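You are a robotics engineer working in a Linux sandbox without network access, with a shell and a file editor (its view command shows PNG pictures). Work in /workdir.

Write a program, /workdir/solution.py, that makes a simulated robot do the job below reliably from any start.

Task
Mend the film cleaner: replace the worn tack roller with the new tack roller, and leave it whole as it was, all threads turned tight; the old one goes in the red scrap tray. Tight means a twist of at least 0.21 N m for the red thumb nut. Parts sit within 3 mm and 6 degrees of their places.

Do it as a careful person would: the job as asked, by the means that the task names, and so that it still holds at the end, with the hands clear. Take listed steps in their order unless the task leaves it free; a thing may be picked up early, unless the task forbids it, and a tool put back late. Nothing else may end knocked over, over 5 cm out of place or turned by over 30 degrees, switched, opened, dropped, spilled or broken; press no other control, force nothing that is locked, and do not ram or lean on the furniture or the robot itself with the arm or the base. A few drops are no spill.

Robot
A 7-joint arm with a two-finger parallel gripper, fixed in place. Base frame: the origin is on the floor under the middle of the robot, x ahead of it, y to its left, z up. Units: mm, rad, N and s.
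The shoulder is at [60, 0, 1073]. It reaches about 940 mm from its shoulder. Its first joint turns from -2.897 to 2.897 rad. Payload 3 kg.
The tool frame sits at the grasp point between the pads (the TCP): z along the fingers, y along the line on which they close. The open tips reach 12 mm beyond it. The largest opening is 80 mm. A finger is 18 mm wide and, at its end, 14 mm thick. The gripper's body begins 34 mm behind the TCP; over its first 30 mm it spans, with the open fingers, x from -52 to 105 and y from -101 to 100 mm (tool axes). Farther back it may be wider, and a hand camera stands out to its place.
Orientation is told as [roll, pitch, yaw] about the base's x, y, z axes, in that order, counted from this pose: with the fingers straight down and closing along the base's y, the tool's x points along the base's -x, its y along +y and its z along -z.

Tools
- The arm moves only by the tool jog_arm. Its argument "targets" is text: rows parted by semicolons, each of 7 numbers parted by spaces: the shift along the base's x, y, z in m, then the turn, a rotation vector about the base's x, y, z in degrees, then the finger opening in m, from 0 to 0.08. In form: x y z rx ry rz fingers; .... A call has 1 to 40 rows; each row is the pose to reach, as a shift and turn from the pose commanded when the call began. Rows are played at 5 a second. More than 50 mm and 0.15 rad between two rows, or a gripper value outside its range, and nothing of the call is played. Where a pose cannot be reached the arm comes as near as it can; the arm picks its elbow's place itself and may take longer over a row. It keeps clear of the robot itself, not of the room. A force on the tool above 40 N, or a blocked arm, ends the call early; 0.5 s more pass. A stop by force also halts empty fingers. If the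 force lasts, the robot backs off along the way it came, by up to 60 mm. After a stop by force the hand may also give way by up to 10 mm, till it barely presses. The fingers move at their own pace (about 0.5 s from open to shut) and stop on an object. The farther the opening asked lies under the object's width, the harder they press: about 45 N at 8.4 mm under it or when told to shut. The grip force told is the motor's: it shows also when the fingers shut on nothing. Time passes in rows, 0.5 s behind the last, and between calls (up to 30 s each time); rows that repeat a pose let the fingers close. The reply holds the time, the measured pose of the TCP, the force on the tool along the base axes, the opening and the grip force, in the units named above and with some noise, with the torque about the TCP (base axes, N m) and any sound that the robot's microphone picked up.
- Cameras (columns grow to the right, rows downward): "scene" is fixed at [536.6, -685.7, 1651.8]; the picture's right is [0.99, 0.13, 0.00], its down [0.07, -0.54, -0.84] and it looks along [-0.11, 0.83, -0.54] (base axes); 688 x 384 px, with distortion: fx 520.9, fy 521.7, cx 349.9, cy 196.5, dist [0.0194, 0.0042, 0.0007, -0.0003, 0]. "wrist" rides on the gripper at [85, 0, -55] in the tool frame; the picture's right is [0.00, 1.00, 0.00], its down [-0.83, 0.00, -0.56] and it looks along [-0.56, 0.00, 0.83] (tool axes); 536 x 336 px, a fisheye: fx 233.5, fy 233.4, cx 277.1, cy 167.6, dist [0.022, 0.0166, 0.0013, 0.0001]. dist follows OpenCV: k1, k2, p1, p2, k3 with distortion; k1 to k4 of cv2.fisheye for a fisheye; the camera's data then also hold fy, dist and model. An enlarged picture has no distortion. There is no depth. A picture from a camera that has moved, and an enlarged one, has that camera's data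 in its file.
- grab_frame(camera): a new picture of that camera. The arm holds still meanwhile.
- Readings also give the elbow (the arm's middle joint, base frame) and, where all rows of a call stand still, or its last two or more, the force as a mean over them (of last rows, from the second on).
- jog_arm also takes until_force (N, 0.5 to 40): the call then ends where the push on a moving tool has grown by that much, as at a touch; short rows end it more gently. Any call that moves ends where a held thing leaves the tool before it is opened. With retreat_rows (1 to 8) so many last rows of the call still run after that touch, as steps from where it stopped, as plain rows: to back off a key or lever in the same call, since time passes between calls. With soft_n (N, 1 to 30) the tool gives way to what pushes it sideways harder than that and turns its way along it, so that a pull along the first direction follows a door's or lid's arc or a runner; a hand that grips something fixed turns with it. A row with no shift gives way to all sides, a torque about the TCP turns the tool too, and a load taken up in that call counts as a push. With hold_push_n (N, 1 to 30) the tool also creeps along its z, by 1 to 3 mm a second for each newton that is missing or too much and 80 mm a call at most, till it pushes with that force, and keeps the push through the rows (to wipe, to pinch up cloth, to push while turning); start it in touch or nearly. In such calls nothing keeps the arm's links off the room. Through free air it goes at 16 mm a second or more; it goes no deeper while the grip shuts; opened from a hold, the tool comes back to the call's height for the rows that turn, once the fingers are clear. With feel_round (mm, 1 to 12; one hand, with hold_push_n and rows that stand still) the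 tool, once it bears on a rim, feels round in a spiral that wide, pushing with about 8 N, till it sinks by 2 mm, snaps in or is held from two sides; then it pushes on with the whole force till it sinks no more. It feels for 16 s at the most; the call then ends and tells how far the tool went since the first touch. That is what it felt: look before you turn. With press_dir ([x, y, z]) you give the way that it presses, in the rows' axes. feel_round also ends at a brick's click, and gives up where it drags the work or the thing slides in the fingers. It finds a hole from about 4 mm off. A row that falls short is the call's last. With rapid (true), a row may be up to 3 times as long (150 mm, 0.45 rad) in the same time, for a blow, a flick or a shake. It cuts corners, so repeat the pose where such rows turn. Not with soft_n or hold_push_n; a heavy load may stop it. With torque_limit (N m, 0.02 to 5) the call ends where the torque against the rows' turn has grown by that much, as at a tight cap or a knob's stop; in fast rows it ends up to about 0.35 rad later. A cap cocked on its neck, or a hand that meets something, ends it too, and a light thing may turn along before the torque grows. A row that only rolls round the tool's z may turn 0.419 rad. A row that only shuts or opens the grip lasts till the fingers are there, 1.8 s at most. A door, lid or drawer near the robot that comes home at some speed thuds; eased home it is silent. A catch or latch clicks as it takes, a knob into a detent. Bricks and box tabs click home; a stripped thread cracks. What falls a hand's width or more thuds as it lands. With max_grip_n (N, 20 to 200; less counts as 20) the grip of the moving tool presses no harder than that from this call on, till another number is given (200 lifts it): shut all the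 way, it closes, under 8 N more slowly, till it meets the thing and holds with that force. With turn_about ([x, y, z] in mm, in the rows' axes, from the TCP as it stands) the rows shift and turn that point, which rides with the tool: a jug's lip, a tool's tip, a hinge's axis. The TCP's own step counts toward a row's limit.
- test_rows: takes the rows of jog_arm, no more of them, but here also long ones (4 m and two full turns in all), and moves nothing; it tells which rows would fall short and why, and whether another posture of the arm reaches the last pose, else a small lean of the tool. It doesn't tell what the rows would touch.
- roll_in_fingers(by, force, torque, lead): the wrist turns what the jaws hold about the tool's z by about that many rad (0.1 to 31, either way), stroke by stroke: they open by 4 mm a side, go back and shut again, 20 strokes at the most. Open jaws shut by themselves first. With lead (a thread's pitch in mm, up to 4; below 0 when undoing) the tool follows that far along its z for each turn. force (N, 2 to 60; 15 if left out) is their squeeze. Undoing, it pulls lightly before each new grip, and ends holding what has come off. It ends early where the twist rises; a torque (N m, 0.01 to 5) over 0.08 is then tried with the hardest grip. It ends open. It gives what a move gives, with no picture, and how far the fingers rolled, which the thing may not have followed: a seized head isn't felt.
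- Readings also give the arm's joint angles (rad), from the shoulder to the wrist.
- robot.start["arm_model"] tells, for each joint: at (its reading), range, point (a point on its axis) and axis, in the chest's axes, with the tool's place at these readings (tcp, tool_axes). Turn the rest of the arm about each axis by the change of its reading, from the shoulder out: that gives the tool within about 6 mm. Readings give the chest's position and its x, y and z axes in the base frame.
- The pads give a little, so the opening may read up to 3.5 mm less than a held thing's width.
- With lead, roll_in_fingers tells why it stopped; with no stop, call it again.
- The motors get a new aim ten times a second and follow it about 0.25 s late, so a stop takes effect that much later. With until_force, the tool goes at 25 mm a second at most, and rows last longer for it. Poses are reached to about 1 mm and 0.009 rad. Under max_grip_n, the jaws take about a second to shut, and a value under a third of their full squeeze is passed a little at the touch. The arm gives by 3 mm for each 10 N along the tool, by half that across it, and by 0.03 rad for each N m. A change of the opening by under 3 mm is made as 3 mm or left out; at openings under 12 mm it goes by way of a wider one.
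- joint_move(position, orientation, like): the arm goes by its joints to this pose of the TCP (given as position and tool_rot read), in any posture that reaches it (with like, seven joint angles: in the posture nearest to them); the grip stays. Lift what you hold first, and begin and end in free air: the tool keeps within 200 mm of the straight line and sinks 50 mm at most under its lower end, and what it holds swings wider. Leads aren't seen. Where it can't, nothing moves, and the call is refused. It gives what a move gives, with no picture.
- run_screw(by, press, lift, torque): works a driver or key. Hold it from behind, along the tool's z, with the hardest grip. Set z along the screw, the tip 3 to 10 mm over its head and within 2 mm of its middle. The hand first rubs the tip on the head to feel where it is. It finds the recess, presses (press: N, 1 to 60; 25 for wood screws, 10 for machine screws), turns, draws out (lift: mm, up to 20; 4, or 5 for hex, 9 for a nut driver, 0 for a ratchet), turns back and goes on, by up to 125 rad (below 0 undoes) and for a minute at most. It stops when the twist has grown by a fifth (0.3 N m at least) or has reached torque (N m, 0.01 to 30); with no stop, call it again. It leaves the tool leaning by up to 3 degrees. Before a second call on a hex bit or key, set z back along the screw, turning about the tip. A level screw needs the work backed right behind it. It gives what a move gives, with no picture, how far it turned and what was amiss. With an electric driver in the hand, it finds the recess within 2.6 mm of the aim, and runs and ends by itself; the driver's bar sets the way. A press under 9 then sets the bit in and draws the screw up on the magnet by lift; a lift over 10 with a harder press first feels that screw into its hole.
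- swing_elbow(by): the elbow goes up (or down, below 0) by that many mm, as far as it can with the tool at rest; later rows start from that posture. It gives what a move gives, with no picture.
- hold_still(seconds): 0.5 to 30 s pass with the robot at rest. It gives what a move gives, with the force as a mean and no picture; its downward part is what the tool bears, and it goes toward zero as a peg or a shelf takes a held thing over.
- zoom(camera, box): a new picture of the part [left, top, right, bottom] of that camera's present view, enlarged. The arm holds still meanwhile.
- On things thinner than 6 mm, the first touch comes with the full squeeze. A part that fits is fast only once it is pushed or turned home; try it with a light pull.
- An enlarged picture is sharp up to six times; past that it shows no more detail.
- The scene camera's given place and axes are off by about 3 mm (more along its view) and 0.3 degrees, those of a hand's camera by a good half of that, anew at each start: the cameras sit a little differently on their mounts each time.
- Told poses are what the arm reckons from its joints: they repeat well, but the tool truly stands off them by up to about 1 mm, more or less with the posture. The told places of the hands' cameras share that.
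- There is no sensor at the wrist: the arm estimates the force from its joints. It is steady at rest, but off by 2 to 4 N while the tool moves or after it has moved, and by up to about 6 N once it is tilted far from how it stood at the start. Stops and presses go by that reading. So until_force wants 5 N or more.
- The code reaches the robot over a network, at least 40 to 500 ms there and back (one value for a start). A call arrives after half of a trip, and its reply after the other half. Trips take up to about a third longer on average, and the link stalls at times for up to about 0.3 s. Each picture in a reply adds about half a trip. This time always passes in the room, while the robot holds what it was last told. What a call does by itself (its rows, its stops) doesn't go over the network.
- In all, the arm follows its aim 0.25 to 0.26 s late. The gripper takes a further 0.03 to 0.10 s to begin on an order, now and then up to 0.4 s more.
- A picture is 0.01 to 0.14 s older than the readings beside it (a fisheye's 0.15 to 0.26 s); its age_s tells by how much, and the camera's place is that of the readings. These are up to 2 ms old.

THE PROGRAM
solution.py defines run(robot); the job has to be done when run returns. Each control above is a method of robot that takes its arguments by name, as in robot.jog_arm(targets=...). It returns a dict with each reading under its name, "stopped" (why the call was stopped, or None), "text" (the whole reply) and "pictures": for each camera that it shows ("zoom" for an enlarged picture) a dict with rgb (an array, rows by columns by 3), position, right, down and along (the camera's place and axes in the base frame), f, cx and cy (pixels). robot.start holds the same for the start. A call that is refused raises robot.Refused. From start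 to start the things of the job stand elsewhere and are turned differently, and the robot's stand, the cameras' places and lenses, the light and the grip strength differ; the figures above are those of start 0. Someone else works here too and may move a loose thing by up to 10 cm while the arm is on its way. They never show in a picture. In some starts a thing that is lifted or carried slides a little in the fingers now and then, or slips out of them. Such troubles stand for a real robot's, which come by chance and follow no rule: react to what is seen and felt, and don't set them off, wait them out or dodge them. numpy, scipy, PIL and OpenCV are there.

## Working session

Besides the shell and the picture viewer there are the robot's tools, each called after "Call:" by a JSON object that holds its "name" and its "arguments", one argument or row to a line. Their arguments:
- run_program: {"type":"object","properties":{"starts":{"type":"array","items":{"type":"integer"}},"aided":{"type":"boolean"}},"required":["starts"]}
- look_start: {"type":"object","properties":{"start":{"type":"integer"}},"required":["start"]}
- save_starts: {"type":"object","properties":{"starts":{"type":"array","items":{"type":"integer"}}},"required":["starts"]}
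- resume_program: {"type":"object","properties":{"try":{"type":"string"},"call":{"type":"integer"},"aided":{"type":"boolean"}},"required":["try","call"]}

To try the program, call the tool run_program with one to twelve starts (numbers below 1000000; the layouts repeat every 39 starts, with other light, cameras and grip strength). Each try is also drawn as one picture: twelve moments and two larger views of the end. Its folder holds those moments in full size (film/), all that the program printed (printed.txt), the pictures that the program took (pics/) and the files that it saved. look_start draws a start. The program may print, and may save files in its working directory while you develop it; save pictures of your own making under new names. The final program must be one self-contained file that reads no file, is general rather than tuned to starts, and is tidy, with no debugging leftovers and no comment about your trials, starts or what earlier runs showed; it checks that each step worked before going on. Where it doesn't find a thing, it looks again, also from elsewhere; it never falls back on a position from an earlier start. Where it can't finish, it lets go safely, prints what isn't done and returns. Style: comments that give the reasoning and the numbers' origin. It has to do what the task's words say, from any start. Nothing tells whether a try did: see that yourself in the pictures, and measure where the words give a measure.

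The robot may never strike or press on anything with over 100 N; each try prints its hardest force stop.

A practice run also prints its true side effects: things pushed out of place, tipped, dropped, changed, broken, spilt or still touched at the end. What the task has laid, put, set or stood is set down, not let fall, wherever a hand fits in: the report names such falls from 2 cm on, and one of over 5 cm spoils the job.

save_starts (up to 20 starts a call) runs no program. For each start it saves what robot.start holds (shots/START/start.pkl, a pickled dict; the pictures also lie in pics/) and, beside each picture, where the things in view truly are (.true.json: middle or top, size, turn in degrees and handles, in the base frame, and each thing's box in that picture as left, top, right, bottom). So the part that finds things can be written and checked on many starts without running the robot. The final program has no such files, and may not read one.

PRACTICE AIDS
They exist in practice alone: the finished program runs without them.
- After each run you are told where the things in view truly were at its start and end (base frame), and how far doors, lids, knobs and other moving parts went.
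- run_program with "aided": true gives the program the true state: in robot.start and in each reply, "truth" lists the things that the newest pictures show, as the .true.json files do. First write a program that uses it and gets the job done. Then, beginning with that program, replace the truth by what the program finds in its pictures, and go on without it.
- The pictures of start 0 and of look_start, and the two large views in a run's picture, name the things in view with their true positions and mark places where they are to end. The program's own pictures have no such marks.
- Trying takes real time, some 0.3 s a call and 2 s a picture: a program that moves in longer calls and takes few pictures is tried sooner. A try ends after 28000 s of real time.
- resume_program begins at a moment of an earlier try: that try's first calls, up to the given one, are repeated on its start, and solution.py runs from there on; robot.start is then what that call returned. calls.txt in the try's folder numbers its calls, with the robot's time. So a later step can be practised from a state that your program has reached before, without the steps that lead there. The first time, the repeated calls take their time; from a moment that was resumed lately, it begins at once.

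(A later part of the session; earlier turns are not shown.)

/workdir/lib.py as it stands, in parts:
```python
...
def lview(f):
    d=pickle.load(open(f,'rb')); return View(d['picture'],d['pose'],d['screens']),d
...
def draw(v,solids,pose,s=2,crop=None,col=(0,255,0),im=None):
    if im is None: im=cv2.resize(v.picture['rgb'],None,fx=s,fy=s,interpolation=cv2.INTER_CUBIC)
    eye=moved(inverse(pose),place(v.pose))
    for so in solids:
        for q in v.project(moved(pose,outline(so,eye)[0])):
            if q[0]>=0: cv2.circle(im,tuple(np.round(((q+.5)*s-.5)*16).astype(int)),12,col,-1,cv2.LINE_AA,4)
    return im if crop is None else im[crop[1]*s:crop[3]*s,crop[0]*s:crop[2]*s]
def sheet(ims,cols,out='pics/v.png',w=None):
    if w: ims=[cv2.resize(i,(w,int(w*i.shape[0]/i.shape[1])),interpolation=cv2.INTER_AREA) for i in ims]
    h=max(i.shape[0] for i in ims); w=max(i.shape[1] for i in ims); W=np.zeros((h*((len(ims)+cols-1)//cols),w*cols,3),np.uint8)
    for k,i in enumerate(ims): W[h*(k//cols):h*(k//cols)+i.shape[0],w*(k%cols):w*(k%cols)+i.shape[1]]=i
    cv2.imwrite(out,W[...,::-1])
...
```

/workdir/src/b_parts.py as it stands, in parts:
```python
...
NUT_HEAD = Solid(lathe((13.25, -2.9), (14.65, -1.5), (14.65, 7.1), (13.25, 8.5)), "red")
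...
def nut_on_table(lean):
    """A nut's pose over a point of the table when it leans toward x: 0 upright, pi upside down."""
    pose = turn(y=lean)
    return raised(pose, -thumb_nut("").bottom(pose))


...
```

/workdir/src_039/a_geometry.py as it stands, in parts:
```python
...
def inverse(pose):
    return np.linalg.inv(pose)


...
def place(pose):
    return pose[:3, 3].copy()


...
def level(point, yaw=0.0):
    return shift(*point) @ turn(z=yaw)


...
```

```bash
cd /workdir; sed -n 1,350p src/f_job.py
```

```text
# ======================================================================================
# The job
# ======================================================================================

# The shares of an outline that have to show for a part to count as seen, and as plainly seen.
FOUND, PLAIN = 0.55, 0.8
# The arm's estimate of a torque carries its joints' friction, up to about 0.2 N m. So a nut is
# run down to half as much again as the 0.21 N m asked for, and then eased on to nearly thrice.
SNUG, TIGHT = 0.33, 0.6
# Where a part does not go in, it is tried a little to each side (machine's x and y).
ASIDE = ((0, 0), (1, 0), (-1, 0), (0, 1), (0, -1), (2, 0), (-2, 0), (1, 1), (-1, -1), (1, -1), (-1, 1))


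class Job:
    def __init__(self, robot):
        self.arm = Arm(robot)
        self.nuts = [thumb_nut("left thumb nut"), thumb_nut("right thumb nut")]
        self.bar = bridge_bar()
        self.white = roller("white adhesive roll", "white", "any")
        self.worn = roller("worn tack roller", "mottled", "any")
        self.new = roller("new tack roller", "blue", "blue")
        self.tray = scrap_tray()
        self.parts = [*self.nuts, self.bar, self.white, self.worn, self.new, self.tray]
        self.frame = self.bench = None
        self.seats = {}

    # ---- Finding things ---------------------------------------------------------------

    def sight_machine(self):
        """Roughly finds the machine. Where the arm hides it, the arm turns aside."""
        arm, start = self.arm, self.arm.pose
        for swing in (0, -25, 20, -50, -75, -100):
            about = shift(*arm.shoulder) @ turn(z=swing * DEG) @ shift(*-arm.shoulder)
            arm.go(about @ start)
            views = [arm.look_from_afar(), arm.look()]
            for view in views:
                pose = find_machine(view, arm.shoulder)
                if pose is not None:
                    # Two cameras far apart tell the distance much better than one.
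                    both = fit(views, MACHINE_TOP, pose, (40, 40, 40, 0, 0, 0.05), (30, 15, 8, 4))
                    return both.pose if both.share > FOUND else pose
        raise Mishap("the machine is not in sight")

    def within_reach(self, pose):
        """The pose, drawn toward the robot or pushed away from it as far as reach and room need."""
        arm, bench = self.arm, self.bench
        terrain, hand = bench and bench.terrain(12), surface(hand_boxes(80), 12)
        for pull in sorted(range(-200, 400, 20), key=abs):
            near = shift(*(pull * arm.inward(pose))) @ pose
            if arm.reaches(near) and (bench is None or bench.headroom(terrain, near, hand) > 5):
                return near
        raise Mishap("a place to look from is out of reach")

    def hover(self, part, tool):
        """Goes to where the camera has a lying part in the middle of its picture, turned as `tool`.

        A held roller fills the picture's middle, so then the hand keeps 150 mm to the side.
        """
        arm = self.arm
        pose = tool_at(place(at_height(part.pose, self.frame[2, 3] + 175)), arm.split(tool)[1] - np.pi, 20 * DEG)
        if arm.held:
            outward = place(pose) - moved(self.frame, (0, 300, 0))  # from the card, which stands tall
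            pose = pose @ shift(y=np.copysign(150, pose[:3, 1] @ outward))
        self.travel(self.within_reach(pose))

    def overview(self, x, y=-40):
        """From here the camera takes in the table's depth, and the card is well behind the hand."""
        return self.within_reach(self.frame @ tool_at((x, y, 330), -90 * DEG, 15 * DEG))

    def measure_machine(self):
        """Finds the machine to a few tenths of a mm, and the camera's true seat with it.

        Each nut is seen with the hand turned three ways: an error of the seat turns with the
        hand, the nut does not. Two leaning views tell the seat's height.
        """
        arm, views = self.arm, []
        self.frame = self.sight_machine()
        for x in (0, -260, 260):
            arm.go(self.overview(x))
            views.append(arm.look())
            near = find_machine(views[-1], arm.shoulder) if x == 0 else None
            self.frame, share, _, _ = fit(views, MACHINE_TOP, self.frame if near is None else near,
                                          (20, 20, 20, 0, 0, 0.05), (20, 10, 5, 3), (0, 0, 0, 0.005, 0.005, 0.005))
        if share < FOUND:
            raise Mishap("the machine is not where it seemed to be")
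        close = []
        for x, yaw, pitch in ((STUD, 180, -20), (STUD, 120, 0), (STUD, -135, 0), (STUD, -30, 0),
                              (-STUD, -10, 25), (-STUD, -30, 0), (-STUD, -135, 0), (-STUD, 120, 0)):
            point = moved(self.frame, (x, 0, 190 if pitch else 180))
            arm.go(self.within_reach(tool_at(point, arm.bearing(point) + yaw * DEG, pitch * DEG)))
            close.append(arm.look())
        self.frame, share, _, fix = fit(close, MACHINE_TOP, self.frame, (8, 8, 8, 0, 0, 0.03), (8, 6, 4, 2, 1.2, 1.2),
                                        mount_spread=(3, 3, 4, 0.006, 0.006, 0.006))
        if share < FOUND:
            raise Mishap("the machine's top does not look as it should")
        arm.mount = arm.mount @ fix
        for view in views:
            view.pose = view.pose @ fix
        return views

    def prepare(self):
        views = self.measure_machine()
        places = {self.nuts[0]: (-STUD, 0, NUT_SEAT), self.nuts[1]: (STUD, 0, NUT_SEAT), self.bar: (0, 0, BAR_SEAT),
                  self.white: (0, 0, ROLL_SEAT), self.worn: (0, 0, TACK_SEAT)}
        for part, point in places.items():
            part.pose = part.seat = self.seats[part] = self.frame @ shift(*point)
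        self.seats[self.new] = self.seats[self.worn]
        self.bench = Bench(self.arm, self.frame, self.parts)
        # Nothing is taken apart before the new roller and the tray have been found.
        for part in (self.tray, self.new):
            if not self.spot(part, views):
                views += self.search(part)
        self.bench.learn(views)

    def fit_lying(self, part, views, guess):
        """The tray may lean on the machine's foot; all else lies flat. Wide reaches can catch
        the table's edge or a shadow, so narrow ones come first."""
        spread = [(10, 10, 3), (0.05, 0.05, 0.1)] if part is self.tray else [(10, 10, 1), (0, 0, 0.1)]
        spread = np.ravel(spread @ np.abs(guess[:3, :3]).round(2))
        views = [view.behind(self.bench.machine_screens()) for view in views]
        matches = (fit(views, part.looks(guess), guess, spread, reaches)
                   for reaches in ((4, 3, 2, 1.2), (9, 6, 4, 2, 1.2)))
        # Both shares count: a block in deep shade must not rule a roller out, and a bar that is
        # off along its length fits its long sides, but not its holes.
        return best_match((match._replace(share=(match.share + match.overall) / 2) for match in matches), PLAIN)

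    def ways_to_lie(self, part, guess):
        """Poses to try around a guess. From above, a nut's outline is the same upside down as
        upright, so that is ruled out first, by the boss."""
        if part.kind != "nut":
            flat = at_height(level(place(guess), heading(guess)), self.frame[2, 3] + part.half[2])
            ways = [flat @ level((0, y, 0), yaw * DEG) for y, yaw in ((0, 0), (0, 3), (0, -3), (6, 0), (-6, 0))]
            # A bar that has fallen may stand on its edge.
            return ways + [flat @ shift(0, y, 14) @ turn(x=90 * DEG) for y in (0, 12, -12) if part is self.bar]
        # A flat nut's yaw does not show. Square to the machine, it can be gripped close beside it.
        foot = at_height(level(place(guess), heading(self.frame)), self.frame[2, 3])
        # It can also rest on its rim, or at 42 degrees on its rim and its boss.
        ways = [(0, 180), (0, 0)] + [(yaw, lean) for lean in (90, 42) for yaw in range(0, 360, 30)]
        return [foot @ turn(z=yaw * DEG) @ nut_on_table(lean * DEG) for yaw, lean in ways]

    def spot(self, part, views, around=None):
        """Looks for a part on the table, within 160 mm of a pose or anywhere. Tells if it is found."""
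        bench = self.bench
        grid, allowed = bench.grid, True
        if around is not None:
            middle = place(inverse(self.frame) @ around)[:2]
            grid = cells(middle, [190 + part.half[0]] * 2)
            allowed = np.linalg.norm(grid - middle, axis=-1) < 160
        allowed = allowed & ~bench.lookup(bench.taken(part), grid)
        top = TopView([view.behind(bench.machine_screens()) for view in views], self.frame, grid, part.half[2])
        guesses = itertools.chain(top.candidates(part, allowed), [] if around is None else [around])
        match = best_match((self.fit_lying(part, views, pose)
                            for guess in guesses for pose in self.ways_to_lie(part, guess)), PLAIN)
        if match.share < (PLAIN if part.kind == "nut" else FOUND):  # any red corner is half a nut
            return False
        # Of the poses that look alike, the nearest keeps the part the way round it was.
        was = match.pose if part.pose is None or part.kind == "nut" else part.pose
        part.pose = max(likenesses(part, match.pose), key=lambda same: same[:3, 0] @ was[:3, 0])
        if part is not self.tray:  # the table's height is known better than one picture tells it
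            part.pose = raised(part.pose, self.frame[2, 3] - part.bottom(part.pose))
        return True

    def look_past(self):
        """A picture in which what the held part hides does not count."""
        arm = self.arm
        view = arm.look()
        return view.behind([(arm.pose @ arm.grasp, -arm.held.half - 2, arm.held.half + 2)]) if arm.held else view

    def search(self, part):
        """Looks the table over from one place after another. Gives the pictures."""
        views = []
        for x, y in ((0, -40), (-260, -40), (260, -40), (130, -160), (-130, -160), (-380, 60), (380, 0)):
            self.travel(self.overview(x, y))
            views.append(self.look_past())
            if self.spot(part, views[-1:]):
                return views
        raise Mishap(f"the {part.name} is nowhere to be seen")

    def find(self, part):
        """Looks for a part that should lie under the hand. Tells if it still lay there."""
        was = part.pose
        if not self.spot(part, [self.look_past()], was):
            self.search(part)
        end = part.half * (part.kind != "nut")
        return np.linalg.norm(moved(was, end) - moved(part.pose, end)) < 12

    def look_aslant(self, seat, y, z):
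        """A picture of a seat with the fingers at y and z. Heights show best aslant from the front."""
        x = place(inverse(self.frame) @ seat)[0]
        self.travel(self.within_reach(self.frame @ tool_at((x, y, z), -90 * DEG)))
        return self.arm.look()

    def seated(self, part):
        """Whether the part is level and down in its seat. A roller's blocks are lost in the slots' shade."""
        seat, nut = self.seats[part], part.kind == "nut"
        spread = (0.3, 0.3, 5, 0, 0, 0) if nut else (1, 0.3, 5, 0, 0.05, 0.003)
        match = fit([self.look_aslant(seat, -25, 180 if nut else 166)], part.solids[:1], seat, spread, (5, 3, 1.5))
        off = inverse(seat) @ match.pose
        return match.share > FOUND and abs(off[2, 3]) < 1.5 and tilt(off) < 1 * DEG

    def inspect(self, spread=(2, 0.5, 1.5, 0.02, 0.08, 0.005), sunk=False):
        """Measures how the held part sits now. Between flat pads it can only slide in their
        plane and turn about the line on which they close; a roller can also spin.

        A guess far from the known grasp has to fit clearly better to be believed. Of a part
        that is `sunk` into the machine, blocks and holes are hidden or in shade.
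        """
        arm, part = self.arm, self.arm.held
        view = arm.look()
        slides = [shift(x, 0, z) for x, z in ((0, 0), (-5, 0), (5, 0), (0, 5), (0, -5), (-11, 0), (11, 0))]
        if part.kind == "nut":
            spread = (spread[0], 0.5, spread[2], 0, 0, 0)
        else:
            slides += [turn(y=angle * DEG) for angle in (6, -6, 14, -14, 24, -24)]
        spins = part.kind == "roller" and not sunk
        spread = np.add(spread, (0, 0, 0, 0.08 * spins, 0, 0))
        best, to_beat = None, 0.4
        for slide in slides:
            guess = arm.pose @ slide @ arm.grasp
            match = fit([view], part.solids[:1] if sunk else part.looks(guess), guess, spread, (4, 2, 1.2))
            if match.overall > to_beat:
                best, to_beat = match.pose, match.overall + 0.1
            if to_beat > 0.9:
                break
        if best is not None:
            seen = inverse(arm.pose) @ best
            arm.grasp = turn(y=rotvec(seen @ inverse(arm.grasp))[1]) @ arm.grasp
            arm.grasp[:3, 3] = place(seen) * (1, 0, 1)
            # Square blocks jam in the slots from about 3 degrees on; the fit is good to 1.
            spin = rotvec(inverse(arm.grasp) @ seen)[0]
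            if spins and abs(spin) > 1.5 * DEG:
                arm.grasp = arm.grasp @ turn(x=spin)

    # ---- Taking and leaving -----------------------------------------------------------

    def travel(self, target):
        self.arm.raise_elbow()
        self.arm.go(*self.bench.route(target))
        self.arm.raise_elbow()

    def close_on(self, part, pose):
        """Shuts the jaws, which draw the part into their middle and line it up with the pads."""
        arm = self.arm
        arm.fingers(0)
        if abs(arm.gap - part.width) > 4:
            arm.fingers(part.width + OPEN_BY)
            raise Mishap(f"the jaws did not close on the {part.name}")
        grasp = inverse(arm.pose) @ pose
        grasp[:3, :3] = (turn(*np.cross((0, 1, 0), grasp[:3, 0]) * grasp[1, 0]) @ grasp)[:3, :3]
        grasp[1, 3] = 0
        arm.held, arm.grasp, part.seat = part, grasp, None

    def let_go(self):
        """Opens the jaws and draws them off the part."""
        arm, part = self.arm, self.arm.held
        arm.held = None
        arm.fingers(part.width + LET_GO_BY)
        arm.creep(way_off(arm.pose) * 45, 5, 20)

    def drag(self, part):
        """Slides a part away from what leaves the hand no room to grip it."""
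        arm = self.arm
        tool, way = self.bench.plan_drag(part)
        arm.opening = 0.0
        self.travel(raised(tool, 20))
        arm.creep(place(tool) - place(arm.pose), 1, 15)
        arm.creep(place(way), 2, 25)
        arm.creep(UP * 40, 5, 20)
        arm.fingers(80)
        part.pose = way @ part.pose

    def pick(self, part, wanted):
        """Takes a part from the table. Someone may move it at any time, so it is looked at
        from above and again just before the fingers go down, until both looks agree."""
        arm = self.arm
        for _ in range(8):
            plan = self.bench.plan_pick(part, wanted)
            self.hover(part, plan[0] @ plan[1] if plan else arm.pose)
            if not self.find(part):
                continue
            plan = self.bench.plan_pick(part, wanted)
            if plan is None:
                self.drag(part)
                continue
            pose, hold, arm.opening = plan
            off = way_off(pose @ hold)
            self.travel(shift(*(off * 45)) @ pose @ hold)
            seen, share, _, _ = self.fit_lying(part, [arm.look()], pose)
            if share < FOUND or np.linalg.norm(place(seen) - place(pose)) > 5:
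                continue
            arm.go(shift(*(off * 30)) @ seen @ hold)
            arm.settle(shift(*(off * 30)) @ seen @ hold, within=0.6)
            arm.creep(place(seen @ hold) - place(arm.pose), 2, 10)
            if np.linalg.norm(place(arm.pose) - place(seen @ hold)) > 3.5:
                raise Mishap(f"the fingers met something at the {part.name}")
            part.pose = seen
            self.close_on(part, seen)
            arm.creep(UP * 15, 2.5, 25)
            return
        raise Mishap(f"the {part.name} does not stay in one place")

    def lift_out(self, part):
        """Takes the bar or a roller straight up out of the machine."""
        arm, seat = self.arm, part.seat
        tool = seat @ WORK_GRIPS[part.kind]
        clear = moved(self.frame, (0, 0, STUD_TOP + part.half[2] + 10))[2] - seat[2, 3]
        arm.opening = part.width + 14
        self.travel(raised(tool, clear + 10))
        arm.go(raised(tool, 32))
        arm.settle(raised(tool, 32), ends(part, inverse(WORK_GRIPS[part.kind])), 0.5)
        arm.creep(UP * (tool[2, 3] - arm.pose[2, 3]), 2, 10)
        if arm.pose[2, 3] > tool[2, 3] + 3:
            raise Mishap(f"the fingers met something at the {part.name}")
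        self.close_on(part, seat)
        for force in (15, 30):
            if not arm.creep(UP * (tool[2, 3] + clear - arm.pose[2, 3]), 2, force):
                self.inspect()
                return
        part.seat = seat
        self.let_go()
        raise Mishap(f"the {part.name} sticks")

    def set_down(self, pose):
        """Lowers the held part from just over a pose until it bears on something, and lets go."""
        arm, part = self.arm, self.arm.held
        tool = pose @ inverse(arm.grasp)
        arm.go(raised(tool, 10), step=12)
        # A second, firmer push tells a touch from the jump in the force estimate at a move's start.
        for force in (7, 13):
            arm.creep(UP * (tool[2, 3] - 8 - arm.pose[2, 3]), 1, force)
            if arm.pose[2, 3] < tool[2, 3] + 2.5:
                break
        if arm.pose[2, 3] > tool[2, 3] + 7:
            raise Mishap(f"something lies where the {part.name} was to go")
        part.pose = pose
        self.let_go()

    def park(self, part, next_hold=None):
        """Lays the held part on a free place and sees that it lies there."""
        arm = self.arm
        next_hold = WORK_GRIPS[part.kind] if next_hold is None else next_hold
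        pose = self.bench.plan_parking(part, inverse(arm.grasp), next_hold)
        try:
            self.travel(raised(pose, 25) @ inverse(arm.grasp))
            self.inspect()
            self.set_down(pose)
        except Mishap:
            if arm.held:  # something is in the way there, so the next try takes another place
                self.bench.open_table &= self.bench.distance(part, pose) > 10
            raise
```

```bash
cd /workdir; sed -n 350,700p src/f_job.py; cat src/z_dev.py
```

```text
            raise
        self.hover(part, arm.pose)
        self.find(part)

    def regrip(self, part, hold):
        """Changes the grip by way of the table, unless it is near the one wanted."""
        for _ in range(5):
            off = min((inverse(hold) @ inverse(same) for same in likenesses(part, self.arm.grasp)),
                      key=lambda pose: np.linalg.norm(rotvec(pose)))
            lean = np.abs(rotvec(off))
            if np.abs(place(off)).max() < 5 and lean[1] < 6 * DEG and lean[0] < 3 * DEG:
                return
            self.park(part, hold)
            self.pick(part, hold)
        raise Mishap(f"the {part.name} cannot be gripped as it has to be")

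    # ---- The nuts ---------------------------------------------------------------------

    def over_stud(self, seat):
        """A nut's pose on a stud for which the wrist is in the middle of its range."""
        return level(place(seat), self.arm.bearing(place(seat)) - 135 * DEG)

    def unscrew(self, nut):
        arm, seat = self.arm, self.over_stud(nut.seat)
        tool = seat @ WORK_GRIPS["nut"]
        arm.opening = nut.width + OPEN_BY
        self.travel(raised(tool, 40))
        arm.settle(raised(tool, 40), within=0.4)
        if arm.creep(UP * (tool[2, 3] - arm.pose[2, 3]), 2, 10) and arm.pose[2, 3] > tool[2, 3] + 3:
            raise Mishap(f"the fingers met something at the {nut.name}")
        # It takes six turns, and one call makes two or three. A nut that does not follow is
        # gripped harder.
        for force in (20, 20, 20, 20, 50, 50, 20, 20):
            arm.roll(by=-31, force=force, lead=-THREAD_PITCH)
            if arm.gap < nut.width + 3:
                break
        else:
            raise Mishap(f"the {nut.name} does not come off")
        self.close_on(nut, arm.pose @ inverse(WORK_GRIPS["nut"]))
        if arm.creep(UP * 15, 1, 15):
            nut.seat = self.seats[nut]
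            self.let_go()
            raise Mishap(f"the {nut.name} still hangs on its thread")
        self.inspect((0.5, 0.5, 3, 0, 0, 0))

    def screw_on(self, nut):
        arm, seat = self.arm, self.over_stud(self.seats[nut])
        self.regrip(nut, WORK_GRIPS["nut"])
        # On the thread's start it sits 4 mm lower than on top of the stud.
        start = raised(seat, THREAD_LENGTH)
        start = max(likenesses(nut, start), key=lambda pose: (pose @ inverse(arm.grasp))[:3, 0] @ seat[:3, 0])
        self.travel(raised(start, 12) @ inverse(arm.grasp))
        self.inspect((1, 0.5, 0.7, 0, 0, 0))
        for aside in ASIDE:
            tool = start @ shift(*np.multiply(aside, 1.4), 0) @ inverse(arm.grasp)
            arm.go(raised(tool, 9))
            arm.settle(raised(tool, 9))
            arm.creep(UP * -13, 0.5, 7)
            if arm.pose[2, 3] < tool[2, 3] + 2.2:
                break
            arm.creep(UP * 5, 1, 20)
        else:
            raise Mishap(f"the {nut.name} does not go onto its stud")
        arm.held, nut.pose, nut.seat = None, seat, self.seats[nut]
        self.tighten(nut)

    def tighten(self, nut):
        """Turns until the twist has risen in two calls running, and sees that the nut is down."""
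        arm, stops = self.arm, 0
        for call in range(9):
            # Two calls run the nut nearly down. From then on the pads need the hardest grip,
            # or they slide on it before it is tight.
            reply = arm.roll(by=6 if stops else 31, force=60 if stops or call > 1 else 20,
                             lead=THREAD_PITCH, torque=SNUG)
            stops = stops + 1 if "twist" in (reply["stopped"] or "") else 0
            if stops == 2:
                self.ease_home(nut)
                break
            # The fingers follow the nut down, but their tips stay 5 mm over the bar.
            arm.go(shift(*(place(nut.seat) + UP * 9 - place(arm.pose))) @ arm.pose, step=2)
        arm.creep(UP * 30, 5, 20)
        if stops < 2 or not self.seated(nut):
            nut.seat, nut.lost_at = None, nut.pose
            raise Mishap(f"the {nut.name} is not down and tight")

    def ease_home(self, nut):
        """The last twist is slow, so that it ends at once. The pads hold best against a lobe's
        flank, and 46 degrees bring them to one: the lobes are 30 degrees apart."""
        arm = self.arm
        tool = raised(self.over_stud(nut.seat) @ WORK_GRIPS["nut"], 1)
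        arm.go(tool, step=2)
        arm.settle(tool, within=0.5)
        arm.fingers(0)
        arm.play([arm.pose @ turn(z=angle * DEG) for angle in range(2, 48, 2)], torque_limit=TIGHT)
        arm.fingers(nut.width + 16)

    # ---- Rollers and bar --------------------------------------------------------------

    def scrap(self, part):
        """Lays the worn roller in the tray. Someone may move that, so it is looked at from
        beside it, where all of it shows, and again from just over it."""
        arm, tray = self.arm, self.tray
        for tries in range(8):
            self.hover(tray, tray.pose @ min(likenesses(tray, WORK_GRIPS["roller"]),
                                             key=lambda hold: arm.twist(tray.pose @ hold)))
            self.inspect()
            if not self.find(tray):
                continue
            # Another grip means a way over the table, so it costs more.
            holds = [(0, inverse(arm.grasp))] + [(50 + cost, hold) for cost, hold in grips(part, rolls=(0,))]
            pose, hold = self.bench.plan_scrapping(part, tray, holds)
            if hold is not holds[0][1]:
                self.regrip(part, hold)
                continue
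            self.travel(raised(pose @ hold, 42))
            if not self.over_tray() and tries < 4:  # by then the looks from beside it outweigh this one
                continue
            self.set_down(pose)
            if not self.in_tray(part):
                part.lost_at = pose
                raise Mishap(f"the {part.name} does not lie in the tray")
            return
        raise Mishap("the tray does not stay in one place")

    def over_tray(self):
        """Whether the tray is still under the hand. From so close the held roller hides most of
        its outline, so this goes by its colour: red within its rim, and none around it."""
        half = self.tray.half
        grid = cells((0, 0), half[:2] + 30)
        rim = moved(self.tray.pose, np.dstack([grid, np.full(grid.shape[:2], half[2])]))
        colour, seen = self.look_past().sample(rim)
        outside = box_distance(grid, -half[:2], half[:2])
        wrong = (colour_maps(colour)["red"] > 0.5) != (outside < 0)
        return wrong[seen & (np.abs(outside) > 6)].mean() < 0.04

    def in_tray(self, part):
        """Whether a roller lies flat on the tray's floor, where its edges show against the red."""
        tray, solids = self.tray, roller("", "", "not red", "not red").solids
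        self.hover(tray, self.arm.pose)
        view = self.arm.look()
        self.spot(tray, [view], tray.pose)
        was = inverse(tray.pose) @ part.pose
        ways = [(*place(was)[:2], heading(was))] + [(x, y, yaw) for x in (0, -14, 14) for y, yaw in (
            (0, 0), (-14, 0), (14, 0), (-28, 0), (28, 0), (0, 0.2), (0, -0.2))]
        guesses = (tray.pose @ level((x, y, 7), yaw) for x, y, yaw in ways)
        matches = (fit([view], solids, guess, (10, 10, 2, 0, 0, 0.1), (12, 8, 4, 2)) for guess in guesses)
        match = best_match(matches, FOUND)
        if match.share < FOUND:
            return False
        part.pose = match.pose
        ends_at = moved(inverse(tray.pose) @ match.pose, [(-89, 0, 0), (89, 0, 0)])
        return np.all(np.abs(ends_at - (0, 0, 7)) < (112, 42, 6))

    def line_up(self, part, pose):
        """Brings the held part to a pose over the machine, by how it sits in the fingers now."""
        arm = self.arm
        self.regrip(part, WORK_GRIPS[part.kind])
        pose = max(likenesses(part, pose), key=lambda same: (same @ inverse(arm.grasp))[:3, 0] @ self.frame[:3, 0])
        for _ in range(3):
            self.travel(raised(pose, 16) @ inverse(arm.grasp))
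            self.inspect()
            before = arm.grasp
            self.regrip(part, WORK_GRIPS[part.kind])
            if arm.grasp is before:
                break
        arm.go(pose @ inverse(arm.grasp), step=8)
        arm.settle(pose @ inverse(arm.grasp), ends(part, arm.grasp))

    def height_over(self, seat):
        return (self.arm.pose @ self.arm.grasp)[2, 3] - seat[2, 3]

    def slide_in(self, part, seat):
        """Lowers a roller down the slots, which leave its blocks about 0.4 mm of play.

        A push of 3 N on one end turns it in the pads, too little for the arm to feel, so the
        slots' chamfers cannot guide it: it sways through their mouths, and a picture tells
        whether an end has been left hanging.
        """
        arm = self.arm
        for _ in range(3):
            stopped = arm.creep(UP * -10, 0.35, 18, (0.7, 0.7), self.frame)
            self.inspect(sunk=True)
            if stopped or tilt(arm.pose @ arm.grasp) > 7 * DEG:
                return False
        for _ in range(3):
            if self.height_over(seat) > 10:
                arm.creep(UP * (7 - self.height_over(seat)), 1.5, 15, (0.4, 0.4), self.frame)
            arm.creep(UP * (-4 - self.height_over(seat)), 0.5, 15, (0.4, 0.4), self.frame)
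            self.inspect(sunk=True)
            if self.height_over(seat) < 1.8 and tilt(arm.pose @ arm.grasp) < 1.5 * DEG:
                return True
            arm.creep(UP * 2, 1, 20)
        return False

    def slip_over(self, part, seat):
        """Lowers the bar over the studs; its holes leave 0.7 mm of play."""
        arm = self.arm
        if not arm.creep(UP * -10, 0.5, 10, (0.5, 0.5), self.frame):
            arm.creep(UP * (-4 - self.height_over(seat)), 0.8, 10)
        self.inspect(sunk=True)
        return self.height_over(seat) < 2 and tilt(arm.pose @ arm.grasp) < 1.5 * DEG

    def put_in(self, part):
        """Sets a roller or the bar into its seat, and lets go only when it is down."""
        arm, seat = self.arm, self.seats[part]
        top, lower = (STUD_TOP, self.slip_over) if part is self.bar else (POST_TOP, self.slide_in)
        mouth = self.frame @ shift(z=top + part.half[2] + 3)
        for tries, aside in enumerate(ASIDE, 1):
            self.line_up(part, mouth @ shift(*np.multiply(aside, 0.7), 0))
            if lower(part, seat):
                part.pose = part.seat = seat
                self.let_go()
                if not self.seated(part):
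                    raise Mishap(f"the {part.name} is not down in its seat")
                return
            arm.creep(UP * (16 - self.height_over(mouth)), 2, 30)
            if tries % 3 == 0:  # the table squares up a part that sits askew in the fingers
                self.park(part)
                self.pick(part, WORK_GRIPS[part.kind])
        raise Mishap(f"the {part.name} does not go in")

    # ---- The whole --------------------------------------------------------------------

    def take(self, part):
        if part.seat is None:
            self.pick(part, WORK_GRIPS[part.kind])
        elif part.kind == "nut":
            self.unscrew(part)
        else:
            self.lift_out(part)

    def on_machine(self, part):
        """The pose of a part that has dropped back into its seat or got caught over it, or None.

        Either end may hang as high as the posts or studs, and the bar may lie beside the studs.
        """
        seat = self.seats[part]
        # From one place alone, the posts' edges can pass for a drum's.
        views = [self.look_aslant(seat, y, 190) for y in (-35, 30)]
        top = POST_TOP if part.kind == "roller" else STUD_TOP
        rise = moved(self.frame, (0, 0, top + part.half[2]))[2] - seat[2, 3]
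        heights = np.linspace(0, rise, 2 + int(rise / 20))
        # A roller's blocks are 166 mm apart.
        guesses = [raised(seat, (left + right) / 2) @ turn(y=(left - right) / 166 * (part.kind != "nut"))
                   for left, right in itertools.product(heights, repeat=2)]
        if part is self.bar:
            guesses += [seat @ shift(x, y, 0) for x in (0, -15, 15) for y in (-27, 27)]
        spread = {"nut": (0.3, 0.3, 5, 0, 0, 0), "roller": (8, 5, 8, 0, 0.1, 0.05), "bar": (8, 8, 8, 0, 0.1, 0.1)}
        match = best_match((fit(views, part.solids[:1], guess, spread[part.kind], (9, 6, 4, 2, 1.2))
                            for guess in guesses), PLAIN)
        return match.pose if match.share > PLAIN and match.pose[2, 3] > seat[2, 3] - 3 else None

    def recover(self, part):
        """Finds a part that has slipped. Tells whether it is the worn roller, lying in the tray.

        A loss is felt up to a second late, so the hand may be well past the place by then.
        """
        lost, part.lost_at = part.lost_at, None
        part.pose = level(place(at_height(lost, self.frame[2, 3] + part.half[2])), heading(lost))
        if np.linalg.norm(place(lost)[:2] - place(self.seats[part])[:2]) < 250:
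            part.seat = self.on_machine(part)
        if part.seat is not None:
            part.pose = part.seat
        elif part is self.worn and np.linalg.norm(place(lost) - place(self.tray.pose)) < 250 and self.in_tray(part):
            return True
        else:
            self.hover(part, self.arm.pose)
            self.find(part)
        return False

    def get_clear(self):
        """Straight up, until nothing is near the hand."""
        arm = self.arm
        rise = self.frame[2, 3] + 200 - arm.pose[2, 3]
        if rise > 0:
            arm.creep(UP * rise, 5, 30)

    def bring(self, part, put):
        """One step of the job. After a mishap it starts over from how things are then."""
        for _ in range(8):
            try:
                if part.lost_at is not None and self.recover(part):
                    return None
                if self.arm.held is not part:
                    self.take(part)
                return put(part)
            except (Mishap, self.arm.robot.Refused) as mishap:
                print(f"Trying again: {mishap}.")
                with contextlib.suppress(Mishap):
                    self.get_clear()
        raise Mishap(f"the {part.name} could not be brought to its place")

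    def steps(self):
        off = [(f"take off the {part.name}", part, self.park) for part in (*self.nuts, self.bar, self.white)]
        back = [(f"put in the {part.name}", part, self.put_in) for part in (self.new, self.white, self.bar)]
        return (off + [("lay the worn tack roller in the tray", self.worn, self.scrap)] + back
                + [(f"tighten the {nut.name}", nut, self.screw_on) for nut in self.nuts])

    def finish(self):
        """Leaves nothing in the hand, and the hand clear."""
        for _ in range(3 if self.bench else 0):
            with contextlib.suppress(Mishap, self.arm.robot.Refused):
                self.get_clear()
                if self.arm.held:
                    self.park(self.arm.held)
                self.travel(self.overview(0, -120))
                return


def way_off(tool):
    """The way in which open fingers leave a part: as steeply up as their plane allows."""
    return unit(UP - tool[:3, 1] * tool[2, 1])


def ends(part, grasp):
    """The part's two ends in the tool frame."""
    return moved(grasp, np.outer((-0.9, 0.9), part.half * (1, 0, 0)))


def run(robot):
    job = Job(robot)
    steps = job.steps()
    try:
        job.prepare()
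        while steps:
            job.bring(*steps[0][1:])
            print(f"Done: {steps.pop(0)[0]}.")
    except (Mishap, robot.Refused) as trouble:
        print(f"Stopped: {trouble}. Not done: {'; '.join(step[0] for step in steps)}.")
    job.finish()


# ---- dev wrapper
import pickle, time, traceback, os
np.set_printoptions(precision=2, suppress=True, linewidth=200)
_log = open('log.txt', 'a'); _S = dict(n=0, pic=0, job=None, truth={}, depth=0)
def L(*a):
    j = _S['job']; t = j.arm.reply['t'] if j else 0
    _log.write(f"{t:7.1f} #{_S['n']} " + ' ' * _S['depth'] + ' '.join(str(x) for x in a) + '\n'); _log.flush()
def uv(p):
    j = _S['job']; m = inverse(j.frame) @ p if j and j.frame is not None else p
    if m[2, 2] < -0.3: m = m @ FINGERS_DOWN @ turn(z=np.pi)
    return '(%.1f %.1f %.1f|r%.1f p%.1f y%.1f)' % (*place(m), *Rotation.from_matrix(m[:3, :3]).as_euler('xyz', degrees=True))
class Spy:
    def __init__(s, robot): s.robot = robot; s.start = robot.start; s.Refused = robot.Refused
    def __getattr__(s, name):
        def call(**k):
            _S['n'] += 1; r = getattr(s.robot, name)(**k)
            for t in r.get('truth') or []:
                if 'centre' in t and (t['name'].split()[0] in ('new', 'worn', 'white', 'yellow', 'red')):
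                    _S['truth'].setdefault(_S['n'], []).append(t)
            extra = [l for l in r['text'].split('\n') if any(w in l for w in ('sound', 'heard', 'out of reach', 'thud'))]
            if r.get('stopped') or extra or name in ('roll_in_fingers', 'swing_elbow'):
                L('>', name, {a: b for a, b in k.items() if a != 'targets'}, (r.get('stopped') or '').replace('the force on the tool changed by as much as was asked','FORCE')[:60].split(';')[0], extra, r.get('force'), r.get('finger_gap'), r.get('fingers rolled', ''), 'z', r.get('position', [0] * 3)[2], 'j3,7', r.get('joint angles', [0] * 7)[2::4], r['text'].split('\n')[0][:100] if name == 'swing_elbow' else '', r.get('t'))
            return r
        return call
def tr(part):
    j = _S['job']; T = _S['truth'].get(max(_S['truth'], default=0), []); key = dict(left='red th', right='red th', bridge='yellow', scrap='red sc').get(part.name.split()[0], part.name.split()[0])
    return ['T(%.0f %.0f %.0f y%.0f t%s)' % (*moved(inverse(j.frame), t['centre']), t['yaw'] - heading(j.frame) / DEG, t.get('tilt')) for t in T if t['name'].startswith(key)] or ''
def wrap(cls, name, after=None):
    f = getattr(cls, name)
    def g(self, *a, **k):
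        if not after: L(name, *[x.name if isinstance(x, Part) else uv(x) if isinstance(x, np.ndarray) and x.shape == (4, 4) else '' for x in a])
        _S['depth'] += 1
        try: r = f(self, *a, **k)
        except Mishap as e: L('!!', name, e); raise
        finally: _S['depth'] -= 1
        if after: L(name, *after(self, r, *a))
        return r
    setattr(cls, name, g)
for n in 'drag pick lift_out park set_down unscrew screw_on tighten scrap put_in line_up search recover get_clear'.split(): wrap(Job, n)
wrap(Job, 'spot', lambda j, r, p, *a: (p.name, r, r and uv(p.pose), _S.get('share'), 'n', _S.pop('fits', 0), tr(p)))
wrap(Job, 'seated', lambda j, r, p, *a: (p.name, r, uv(_S['pose']), _S['share'], tr(p)))
wrap(Job, 'on_machine', lambda j, r, p, *a: (p.name, r is not None and uv(r), _S['share'], 'n', _S.pop('fits', 0), tr(p)))
wrap(Job, 'in_tray', lambda j, r, p, *a: (p.name, r, uv(_S['pose']), _S['share'], tr(p)))
wrap(Job, 'inspect', lambda j, r, *a: (uv(j.arm.pose @ j.arm.grasp), _S['share'], 'n', _S.pop('fits', 0), 'hold', np.round(place(inverse(j.arm.grasp)), 1), 'tool', uv(j.arm.pose), tr(j.arm.held)))
wrap(Job, 'close_on', lambda j, r, p, *a: (p.name, j.arm.gap, j.arm.reply['grip_force'], uv(j.arm.pose)))
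wrap(Job, 'slide_in', lambda j, r, *a: (r,)); wrap(Job, 'slip_over', lambda j, r, *a: (r,))
wrap(Job, 'measure_machine', lambda j, r: (place(j.frame), heading(j.frame) / DEG, _S['share'], place(j.arm.mount @ inverse(MOUNT)), tr(j.bar)))
wrap(Arm, 'settle', lambda a, r, t, *x: (uv(a.pose), 'want', uv(t), 'j3', a.reply['joint angles'][2]))
wrap(Bench, 'plan_pick', lambda b, r, *a: (uv(r[0] @ r[1]), r[2]) if r else (r,)); wrap(Bench, 'plan_drag', lambda b, r, *a: (uv(r[0]), place(r[1])))
wrap(Bench, 'plan_scrapping', lambda b, r, *a: (uv(r[0]), uv(r[0] @ r[1])))
wrap(Bench, 'route', lambda b, r, *a: (len(r), '%.0f' % (min(r[0][2, 3], r[-2][2, 3]) - b.frame[2, 3]), uv(r[-1])))
_fit = fit
def fit(*a, **k):
    r = _fit(*a, **k); _S['share'] = (round(float(r[1]), 2), round(float(r[2]), 2)); _S['pose'] = r[0]; _S['fits'] = _S.get('fits', 0) + 1; return r
_look = Arm.look
def look(self):
    v = _look(self); j = _S['job']; n = _S['n']
    pickle.dump(dict(picture=v.picture, pose=v.pose, screens=v.screens, tool=self.pose, frame=j.frame, grasp=self.grasp, held=self.held and self.held.name), open(f'v{n:04d}.pkl', 'wb'))
    return v
Arm.look = look
def dump(j):
    d = dict(frame=j.frame, mount=j.arm.mount, opening=j.arm.opening, held=j.arm.held and j.arm.held.name, grasp=j.arm.grasp, n=_S['n'], shoulder=j.arm.shoulder,
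             parts=[(p.pose, p.seat, p.lost_at, j.seats.get(p)) for p in j.parts], bench={k: v for k, v in vars(j.bench).items() if k in ('clutter', 'open_table', 'floor')})
    pickle.dump(d, open(f"state{_S['n']:04d}.pkl", 'wb'))
_bring = Job.bring
def bring(self, part, put):
    dump(self); L('=====', part.name); return _bring(self, part, put)
Job.bring = bring
_init = Job.__init__
def init(self, robot):
    _init(self, robot); _S['job'] = self
Job.__init__ = init
_run = run
def run(robot):
    t0 = time.time()
    try: _run(Spy(robot))
    finally: L('end; real', int(time.time() - t0), 'cpu', int(time.process_time()))
```

```bash
cd /workdir; sed -n 150,260p runs/047_start450/log.txt | cut -c1-220; cat lib.py
```

```text
  985.4 #281  close_on left thumb nut 28.5 42.6 (-194.5 -133.9 14.4|r0.1 p0.0 y-28.8)
  987.4 #282 screw_on left thumb nut
  987.4 #282  route 3 181 (-112.0 0.0 161.8|r0.1 p-0.0 y-35.1)
  987.4 #283  > jog_arm {} stopped in row 14: the held thing left the tool ['heard: thud'] [0.9, -0.7, -0.6] 0.0  z 920.5 j3,7 [0.471, -0.583]  991.2
  991.2 #283  !! screw_on the left thumb nut is not in the fingers
  991.2 #283 get_clear
  991.2 #284  > jog_arm {'until_force': 30}  ['heard: thud'] [1.7, -0.5, -0.7] 0.0  z 938.3 j3,7 [0.48, -0.592]  992.8
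  992.8 #284 recover left thumb nut
  992.8 #284   route 3 190 (-112.0 -35.0 190.0|r0.0 p0.0 y-90.0)
  998.0 #287   route 3 190 (-112.0 30.0 190.0|r0.0 p0.0 y-90.0)
 1002.1 #290  on_machine left thumb nut False (0.21, 0.21) n 5 
 1002.1 #290  route 3 180 (-134.9 -37.3 175.0|r0.0 p-20.0 y-90.3)
 1006.5 #293  spot left thumb nut False False (0.0, 0.0) n 52 
 1006.5 #293  search left thumb nut
 1006.5 #293   route 3 180 (0.0 -40.0 330.0|r0.0 p-15.0 y-90.0)
 1014.6 #296   spot left thumb nut False False (0.0, 0.33) n 104 
 1014.6 #296   route 3 329 (-260.0 -40.0 330.0|r0.0 p-15.0 y-90.0)
 1030.4 #299   spot left thumb nut True (111.9 -165.7 14.6|r-177.9 p90.0 y0.0) (1.0, 1.0) n 69 
 1030.4 #299 pick left thumb nut (-34.8 -729.6 -732.6|r0.0 p0.0 y45.0)
 1030.4 #299  plan_pick (109.1 -165.6 19.6|r0.0 p15.0 y177.9) 51.2
 1030.4 #299  route 5 175 (111.9 -165.7 175.0|r0.0 p-20.0 y177.9)
 1047.5 #302  spot left thumb nut True (105.1 -166.1 8.5|r0.0 p0.0 y-8.7) (1.0, 1.0) n 4 
 1047.5 #302  plan_pick (105.1 -166.1 14.5|r0.0 p0.0 y-68.7) 51.2
 1047.5 #302  route 3 60 (105.1 -166.1 59.5|r0.0 p0.0 y-68.7)
 1059.8 #307  settle (105.4 -164.8 44.5|r0.2 p0.0 y-68.4) want (105.4 -164.6 44.5|r0.0 p0.0 y-68.6) j3 0.166
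 1065.6 #309  close_on left thumb nut 29.0 43.2 (105.3 -164.3 15.1|r0.2 p0.0 y-68.4)
 1067.6 #310 screw_on left thumb nut
 1067.6 #310  route 3 181 (-112.2 0.1 162.1|r0.2 p0.0 y-35.1)
 1074.9 #313  inspect (-111.4 -0.2 156.0|r-0.0 p-0.0 y-35.0) (0.83, 0.92) n 2 hold [-0.7 -0.   6. ] tool (-112.0 0.2 162.0|r0.2 p0.0 y-35.0) 
 1087.6 #323  settle (-112.3 0.4 158.6|r0.2 p0.0 y-34.9) want (-112.6 0.4 158.5|r0.2 p0.0 y-35.1) j3 0.353
 1087.6 #324  > jog_arm {'until_force': 7} stopped in row 23: FORCE [] [0.7, -0.8, 1.0] 29.0  z 889.2 j3,7 [0.349, -0.628]  1093.1
 1093.1 #324  tighten left thumb nut
 1093.1 #325   > roll_in_fingers {'by': 31, 'force': 20, 'lead': 1.25, 'torque': 0.33}  [] [0.9, -0.4, -0.4] 45.1 18.675 z 886.3 j3,7 [-0.251, 2.07]  1158.0
 1159.2 #327   > roll_in_fingers {'by': 31, 'force': 20, 'lead': 1.25, 'torque': 0.33}  [] [-0.2, 0.3, -1.1] 44.9 15.708 z 881.3 j3,7 [-0.248, 2.073]  1222.3
 1223.7 #329   > roll_in_fingers {'by': 31, 'force': 60, 'lead': 1.25, 'torque': 0.33} the twist at the wrist rose to the torque asked for [] [0.3, 0.5, 0.0] 44.4 3.037 z 884.0 j3,7 [0.33, -0.565]  1258.4
 1259.5 #331   > roll_in_fingers {'by': 6, 'force': 60, 'lead': 1.25, 'torque': 0.33} the twist at the wrist rose to the torque asked for [] [0.5, -1.4, 0.6] 44.4 0.017 z 883.9 j3,7 [0.325, -0.532]  1271.8
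 1273.0 #332   settle (-112.3 0.1 143.6|r0.0 p0.0 y-34.9) want (-112.0 0.0 143.5|r0.0 p0.0 y-35.1) j3 0.344
 1285.8 #336    route 3 178 (-112.0 -25.0 180.0|r0.0 p0.0 y-90.0)
 1288.9 #339   seated left thumb nut True (-111.6 -0.2 136.5|r0.0 p0.0 y-0.0) (0.97, 0.97) 
 1288.9 #339 ===== right thumb nut
 1288.9 #339 pick right thumb nut (-34.8 -729.6 -732.6|r0.0 p0.0 y45.0)
 1288.9 #339  plan_pick (104.3 -164.9 14.5|r0.0 p0.0 y-58.3) 51.2
 1288.9 #339  route 3 179 (104.3 -164.9 175.0|r0.0 p-20.0 y-58.3)
 1295.2 #342  spot right thumb nut False False (0.0, 0.0) n 53 
 1295.2 #342  search right thumb nut
 1295.2 #342   route 3 175 (0.0 -40.0 330.0|r0.0 p-15.0 y-90.0)
 1303.5 #345   spot right thumb nut False False (0.0, 0.35) n 104 
 1303.5 #345   route 3 330 (-260.0 -40.0 330.0|r0.0 p-15.0 y-90.0)
 1319.5 #348   spot right thumb nut False False (0.0, 0.3) n 104 
 1319.5 #348   route 5 330 (260.0 -40.0 330.0|r0.0 p-15.0 y-90.0)
 1340.8 #351   spot right thumb nut True (-337.3 290.9 14.6|r-22.3 p90.0 y0.0) (0.96, 0.96) n 5 
 1340.8 #351  plan_pick None
 1340.8 #351  route 5 175 (-230.8 -10.9 175.0|r0.0 p-20.0 y-90.1)
 1352.4 #354  spot right thumb nut False False (0.0, 0.0) n 52 
 1352.4 #354  search right thumb nut
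 1352.4 #354   route 3 180 (0.0 -40.0 330.0|r0.0 p-15.0 y-90.0)
 1359.8 #357   spot right thumb nut False False (0.0, 0.25) n 104 
 1359.8 #357   route 3 330 (-260.0 -40.0 330.0|r0.0 p-15.0 y-90.0)
 1375.7 #360   spot right thumb nut False False (0.0, 0.29) n 104 
 1375.7 #360   route 5 330 (260.0 -40.0 330.0|r0.0 p-15.0 y-90.0)
 1396.5 #363   spot right thumb nut True (-337.0 295.7 14.6|r75.4 p90.0 y0.0) (0.86, 0.86) n 25 
 1396.5 #363  plan_pick None
 1396.5 #363  drag right thumb nut
 1396.5 #363    !! plan_drag the hand has no room at the right thumb nut
 1396.5 #363   !! drag the hand has no room at the right thumb nut
 1396.5 #363  !! pick the hand has no room at the right thumb nut
 1396.5 #363 get_clear
 1396.5 #363 pick right thumb nut (-34.8 -729.6 -732.6|r0.0 p0.0 y45.0)
 1396.5 #363  plan_pick None
 1396.5 #363  route 5 175 (-231.1 -6.3 175.0|r0.0 p-20.0 y-90.2)
 1413.9 #366  spot right thumb nut False False (0.0, 0.0) n 52 
 1413.9 #366  search right thumb nut
 1413.9 #366   route 3 180 (0.0 -40.0 330.0|r0.0 p-15.0 y-90.0)
 1421.5 #369   spot right thumb nut False False (0.0, 0.31) n 104 
 1421.5 #369   route 3 330 (-260.0 -40.0 330.0|r0.0 p-15.0 y-90.0)
 1438.0 #372   spot right thumb nut False False (0.0, 0.3) n 104 
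 1438.0 #372   route 5 330 (260.0 -40.0 330.0|r0.0 p-15.0 y-90.0)
 1459.8 #375   spot right thumb nut True (-336.7 290.5 14.6|r-20.9 p90.0 y0.0) (0.96, 0.96) n 5 
 1459.8 #375  plan_pick None
 1459.8 #375  drag right thumb nut
 1459.8 #375    !! plan_drag the hand has no room at the right thumb nut
 1459.8 #375   !! drag the hand has no room at the right thumb nut
 1459.8 #375  !! pick the hand has no room at the right thumb nut
 1459.8 #375 get_clear
 1459.8 #375 pick right thumb nut (-34.8 -729.6 -732.6|r0.0 p0.0 y45.0)
 1459.8 #375  plan_pick None
 1459.8 #375  route 5 175 (-230.4 -11.3 175.0|r0.0 p-20.0 y-90.0)
 1475.7 #378  spot right thumb nut False False (0.0, 0.0) n 52 
 1475.7 #378  search right thumb nut
 1475.7 #378   route 3 180 (0.0 -40.0 330.0|r0.0 p-15.0 y-90.0)
 1483.2 #381   spot right thumb nut False False (0.0, 0.35) n 104 
 1483.2 #381   route 3 330 (-260.0 -40.0 330.0|r0.0 p-15.0 y-90.0)
 1498.8 #384   spot right thumb nut False False (0.0, 0.3) n 104 
 1498.8 #384   route 5 330 (260.0 -40.0 330.0|r0.0 p-15.0 y-90.0)
 1519.2 #387   spot right thumb nut True (-335.8 289.9 14.6|r-21.9 p90.0 y0.0) (0.97, 0.97) n 5 
 1519.2 #387  plan_pick None
 1519.2 #387  drag right thumb nut
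 1519.2 #387    !! plan_drag the hand has no room at the right thumb nut
 1519.2 #387   !! drag the hand has no room at the right thumb nut
 1519.2 #387  !! pick the hand has no room at the right thumb nut
 1519.2 #387 get_clear
 1519.2 #387 pick right thumb nut (-34.8 -729.6 -732.6|r0.0 p0.0 y45.0)
 1519.2 #387  plan_pick None
 1519.2 #387  route 5 175 (-229.7 -12.0 175.0|r0.0 p-20.0 y-90.0)
 1534.9 #390  spot right thumb nut False False (0.0, 0.0) n 52 
 1534.9 #390  search right thumb nut
 1534.9 #390   route 3 180 (0.0 -40.0 330.0|r0.0 p-15.0 y-90.0)
 1542.4 #393   spot right thumb nut False False (0.0, 0.34) n 104 
 1542.4 #393   route 3 330 (-260.0 -40.0 330.0|r0.0 p-15.0 y-90.0)
 1557.9 #396   spot right thumb nut False False (0.0, 0.3) n 104 
 1557.9 #396   route 5 330 (260.0 -40.0 330.0|r0.0 p-15.0 y-90.0)
import glob,pickle,sys,os,re
exec(''.join(open(f).read() for f in sorted(glob.glob('/workdir/src/[a-f]_*.py'))))
np.set_printoptions(precision=2, suppress=True, linewidth=200)
def lview(f):
    d=pickle.load(open(f,'rb')); return View(d['picture'],d['pose'],d['screens']),d
def lstate(run,i=0):
    return pickle.load(open(sorted(glob.glob(run+'/state*.pkl'))[i],'rb'))
def toimg(a):  # grid[u,v] -> picture with v up
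    return np.ascontiguousarray(np.swapaxes(a,0,1)[::-1])
def draw(v,solids,pose,s=2,crop=None,col=(0,255,0),im=None):
    if im is None: im=cv2.resize(v.picture['rgb'],None,fx=s,fy=s,interpolation=cv2.INTER_CUBIC)
    eye=moved(inverse(pose),place(v.pose))
    for so in solids:
        for q in v.project(moved(pose,outline(so,eye)[0])):
            if q[0]>=0: cv2.circle(im,tuple(np.round(((q+.5)*s-.5)*16).astype(int)),12,col,-1,cv2.LINE_AA,4)
    return im if crop is None else im[crop[1]*s:crop[3]*s,crop[0]*s:crop[2]*s]
def sheet(ims,cols,out='pics/v.png',w=None):
    if w: ims=[cv2.resize(i,(w,int(w*i.shape[0]/i.shape[1])),interpolation=cv2.INTER_AREA) for i in ims]
    h=max(i.shape[0] for i in ims); w=max(i.shape[1] for i in ims); W=np.zeros((h*((len(ims)+cols-1)//cols),w*cols,3),np.uint8)
    for k,i in enumerate(ims): W[h*(k//cols):h*(k//cols)+i.shape[0],w*(k%cols):w*(k%cols)+i.shape[1]]=i
    cv2.imwrite(out,W[...,::-1])
def shares(views,solids,pose,reach=1.2):
    out=[]
    for v in views:
        row=[]
        for n,pts,nor,pix in find_edges(v,solids,pose,reach):
            m=np.sum(moved(inverse(v.pose)@pose,pts)*nor,axis=1)/np.hypot(0.2,0.35*pix)
            row.append('%d/%d/%d'%((np.abs(m)<3).sum(),len(m),n))
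        out.append(row)
    return out
def drawe(v,solids,pose,reach,s=4,crop=None):
    im=draw(v,solids,pose,s,col=(0,255,255))
    for n,pts,nor,pix in find_edges(v,solids,pose,reach):
        c=moved(inverse(v.pose)@pose,pts); c=c-nor*np.sum(c*nor,axis=1)[:,None]
        for q in v.project(moved(v.pose,c)):
            if q[0]>=0: cv2.circle(im,tuple(np.round(((q+.5)*s-.5)*16).astype(int)),24,(255,0,255),-1,cv2.LINE_AA,4)
    if crop is None:
        q=v.project(moved(pose,np.vstack([x.corners for x in solids]))); q=q[q[:,0]>=0]
        crop=[max(int(a),0) for a in (*(q.min(0)-12),*(q.max(0)+12))]
    return im[crop[1]*s:crop[3]*s,crop[0]*s:crop[2]*s]
class FakeRobot:
    class Refused(Exception): pass
    def __init__(s,k): s.start=pickle.load(open(f'/workdir/shots/{k%39}/start.pkl','rb'))
def fromstate(run,n):
    d=pickle.load(open(f'{run}/state{n:04d}.pkl','rb')); j=Job(FakeRobot(int(run.split('start')[-1])))
    j.frame = d['frame']; a = j.arm; a.mount = d['mount']; a.opening = d['opening']; a.grasp = d['grasp']; a.shoulder = d['shoulder']
    for p, (pose, seat, lost, s) in zip(j.parts, d['parts']):
        p.pose, p.seat, p.lost_at = pose, seat, lost
        if s is not None: j.seats[p] = s
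        if p.name == d['held']: a.held = p
    j.bench = Bench(a, j.frame, j.parts); vars(j.bench).update(d['bench']); return j
```

```bash
cd /workdir; cat > q1.py <<'E'
from lib import *
run='runs/047_start450'
ims=[]
for n in (351,299):
    v,d=lview(f'{run}/v{n:04d}.pkl')
    pose=d['frame']@level((-337.3,290.9,0))@nut_on_table(np.pi/2) if n==351 else d['frame']@level((111.9,-165.7,0))@nut_on_table(np.pi/2)
    ims.append(draw(v,[NUT_HEAD],pose,s=2))
    print(n, place(inverse(d['frame'])@v.pose))
sheet(ims,1)
E
python q1.py; cat lg2.py; ls runs/047_start450 | head -20
```

```text
351 [ 257.19 -108.57  404.85]
299 [-261.7  -108.83  404.97]
import sys,glob,re
for f in sorted(glob.glob(f'runs/{sys.argv[1]}_*/log.txt')):
    L=open(f).read().split('\n')
    ev=[re.sub(r'\s+',' ',l)[:130] for l in L if ('!!' in l or ' search ' in l or ' drag ' in l or 'False' in l or 'blocked' in l or 'limit at' in l or 'crack' in l)]
    out=[];last=None
    for e in ev:
        key=re.sub(r'!! \S+','',e)
        if key!=last: out.append(e)
        last=key
    print(f.split('/')[1],L[-2][:40],len(out))
    for e in out[:int(sys.argv[2]) if len(sys.argv)>2 else 6]: print('     ',e)
calls.txt
film
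film.png
log.txt
pics
printed.txt
solution.py
state0037.pkl
state0061.pkl
state0086.pkl
state0103.pkl
state0130.pkl
state0153.pkl
state0196.pkl
state0238.pkl
state0271.pkl
state0339.pkl
v0004.pkl
v0007.pkl
v0010.pkl
```

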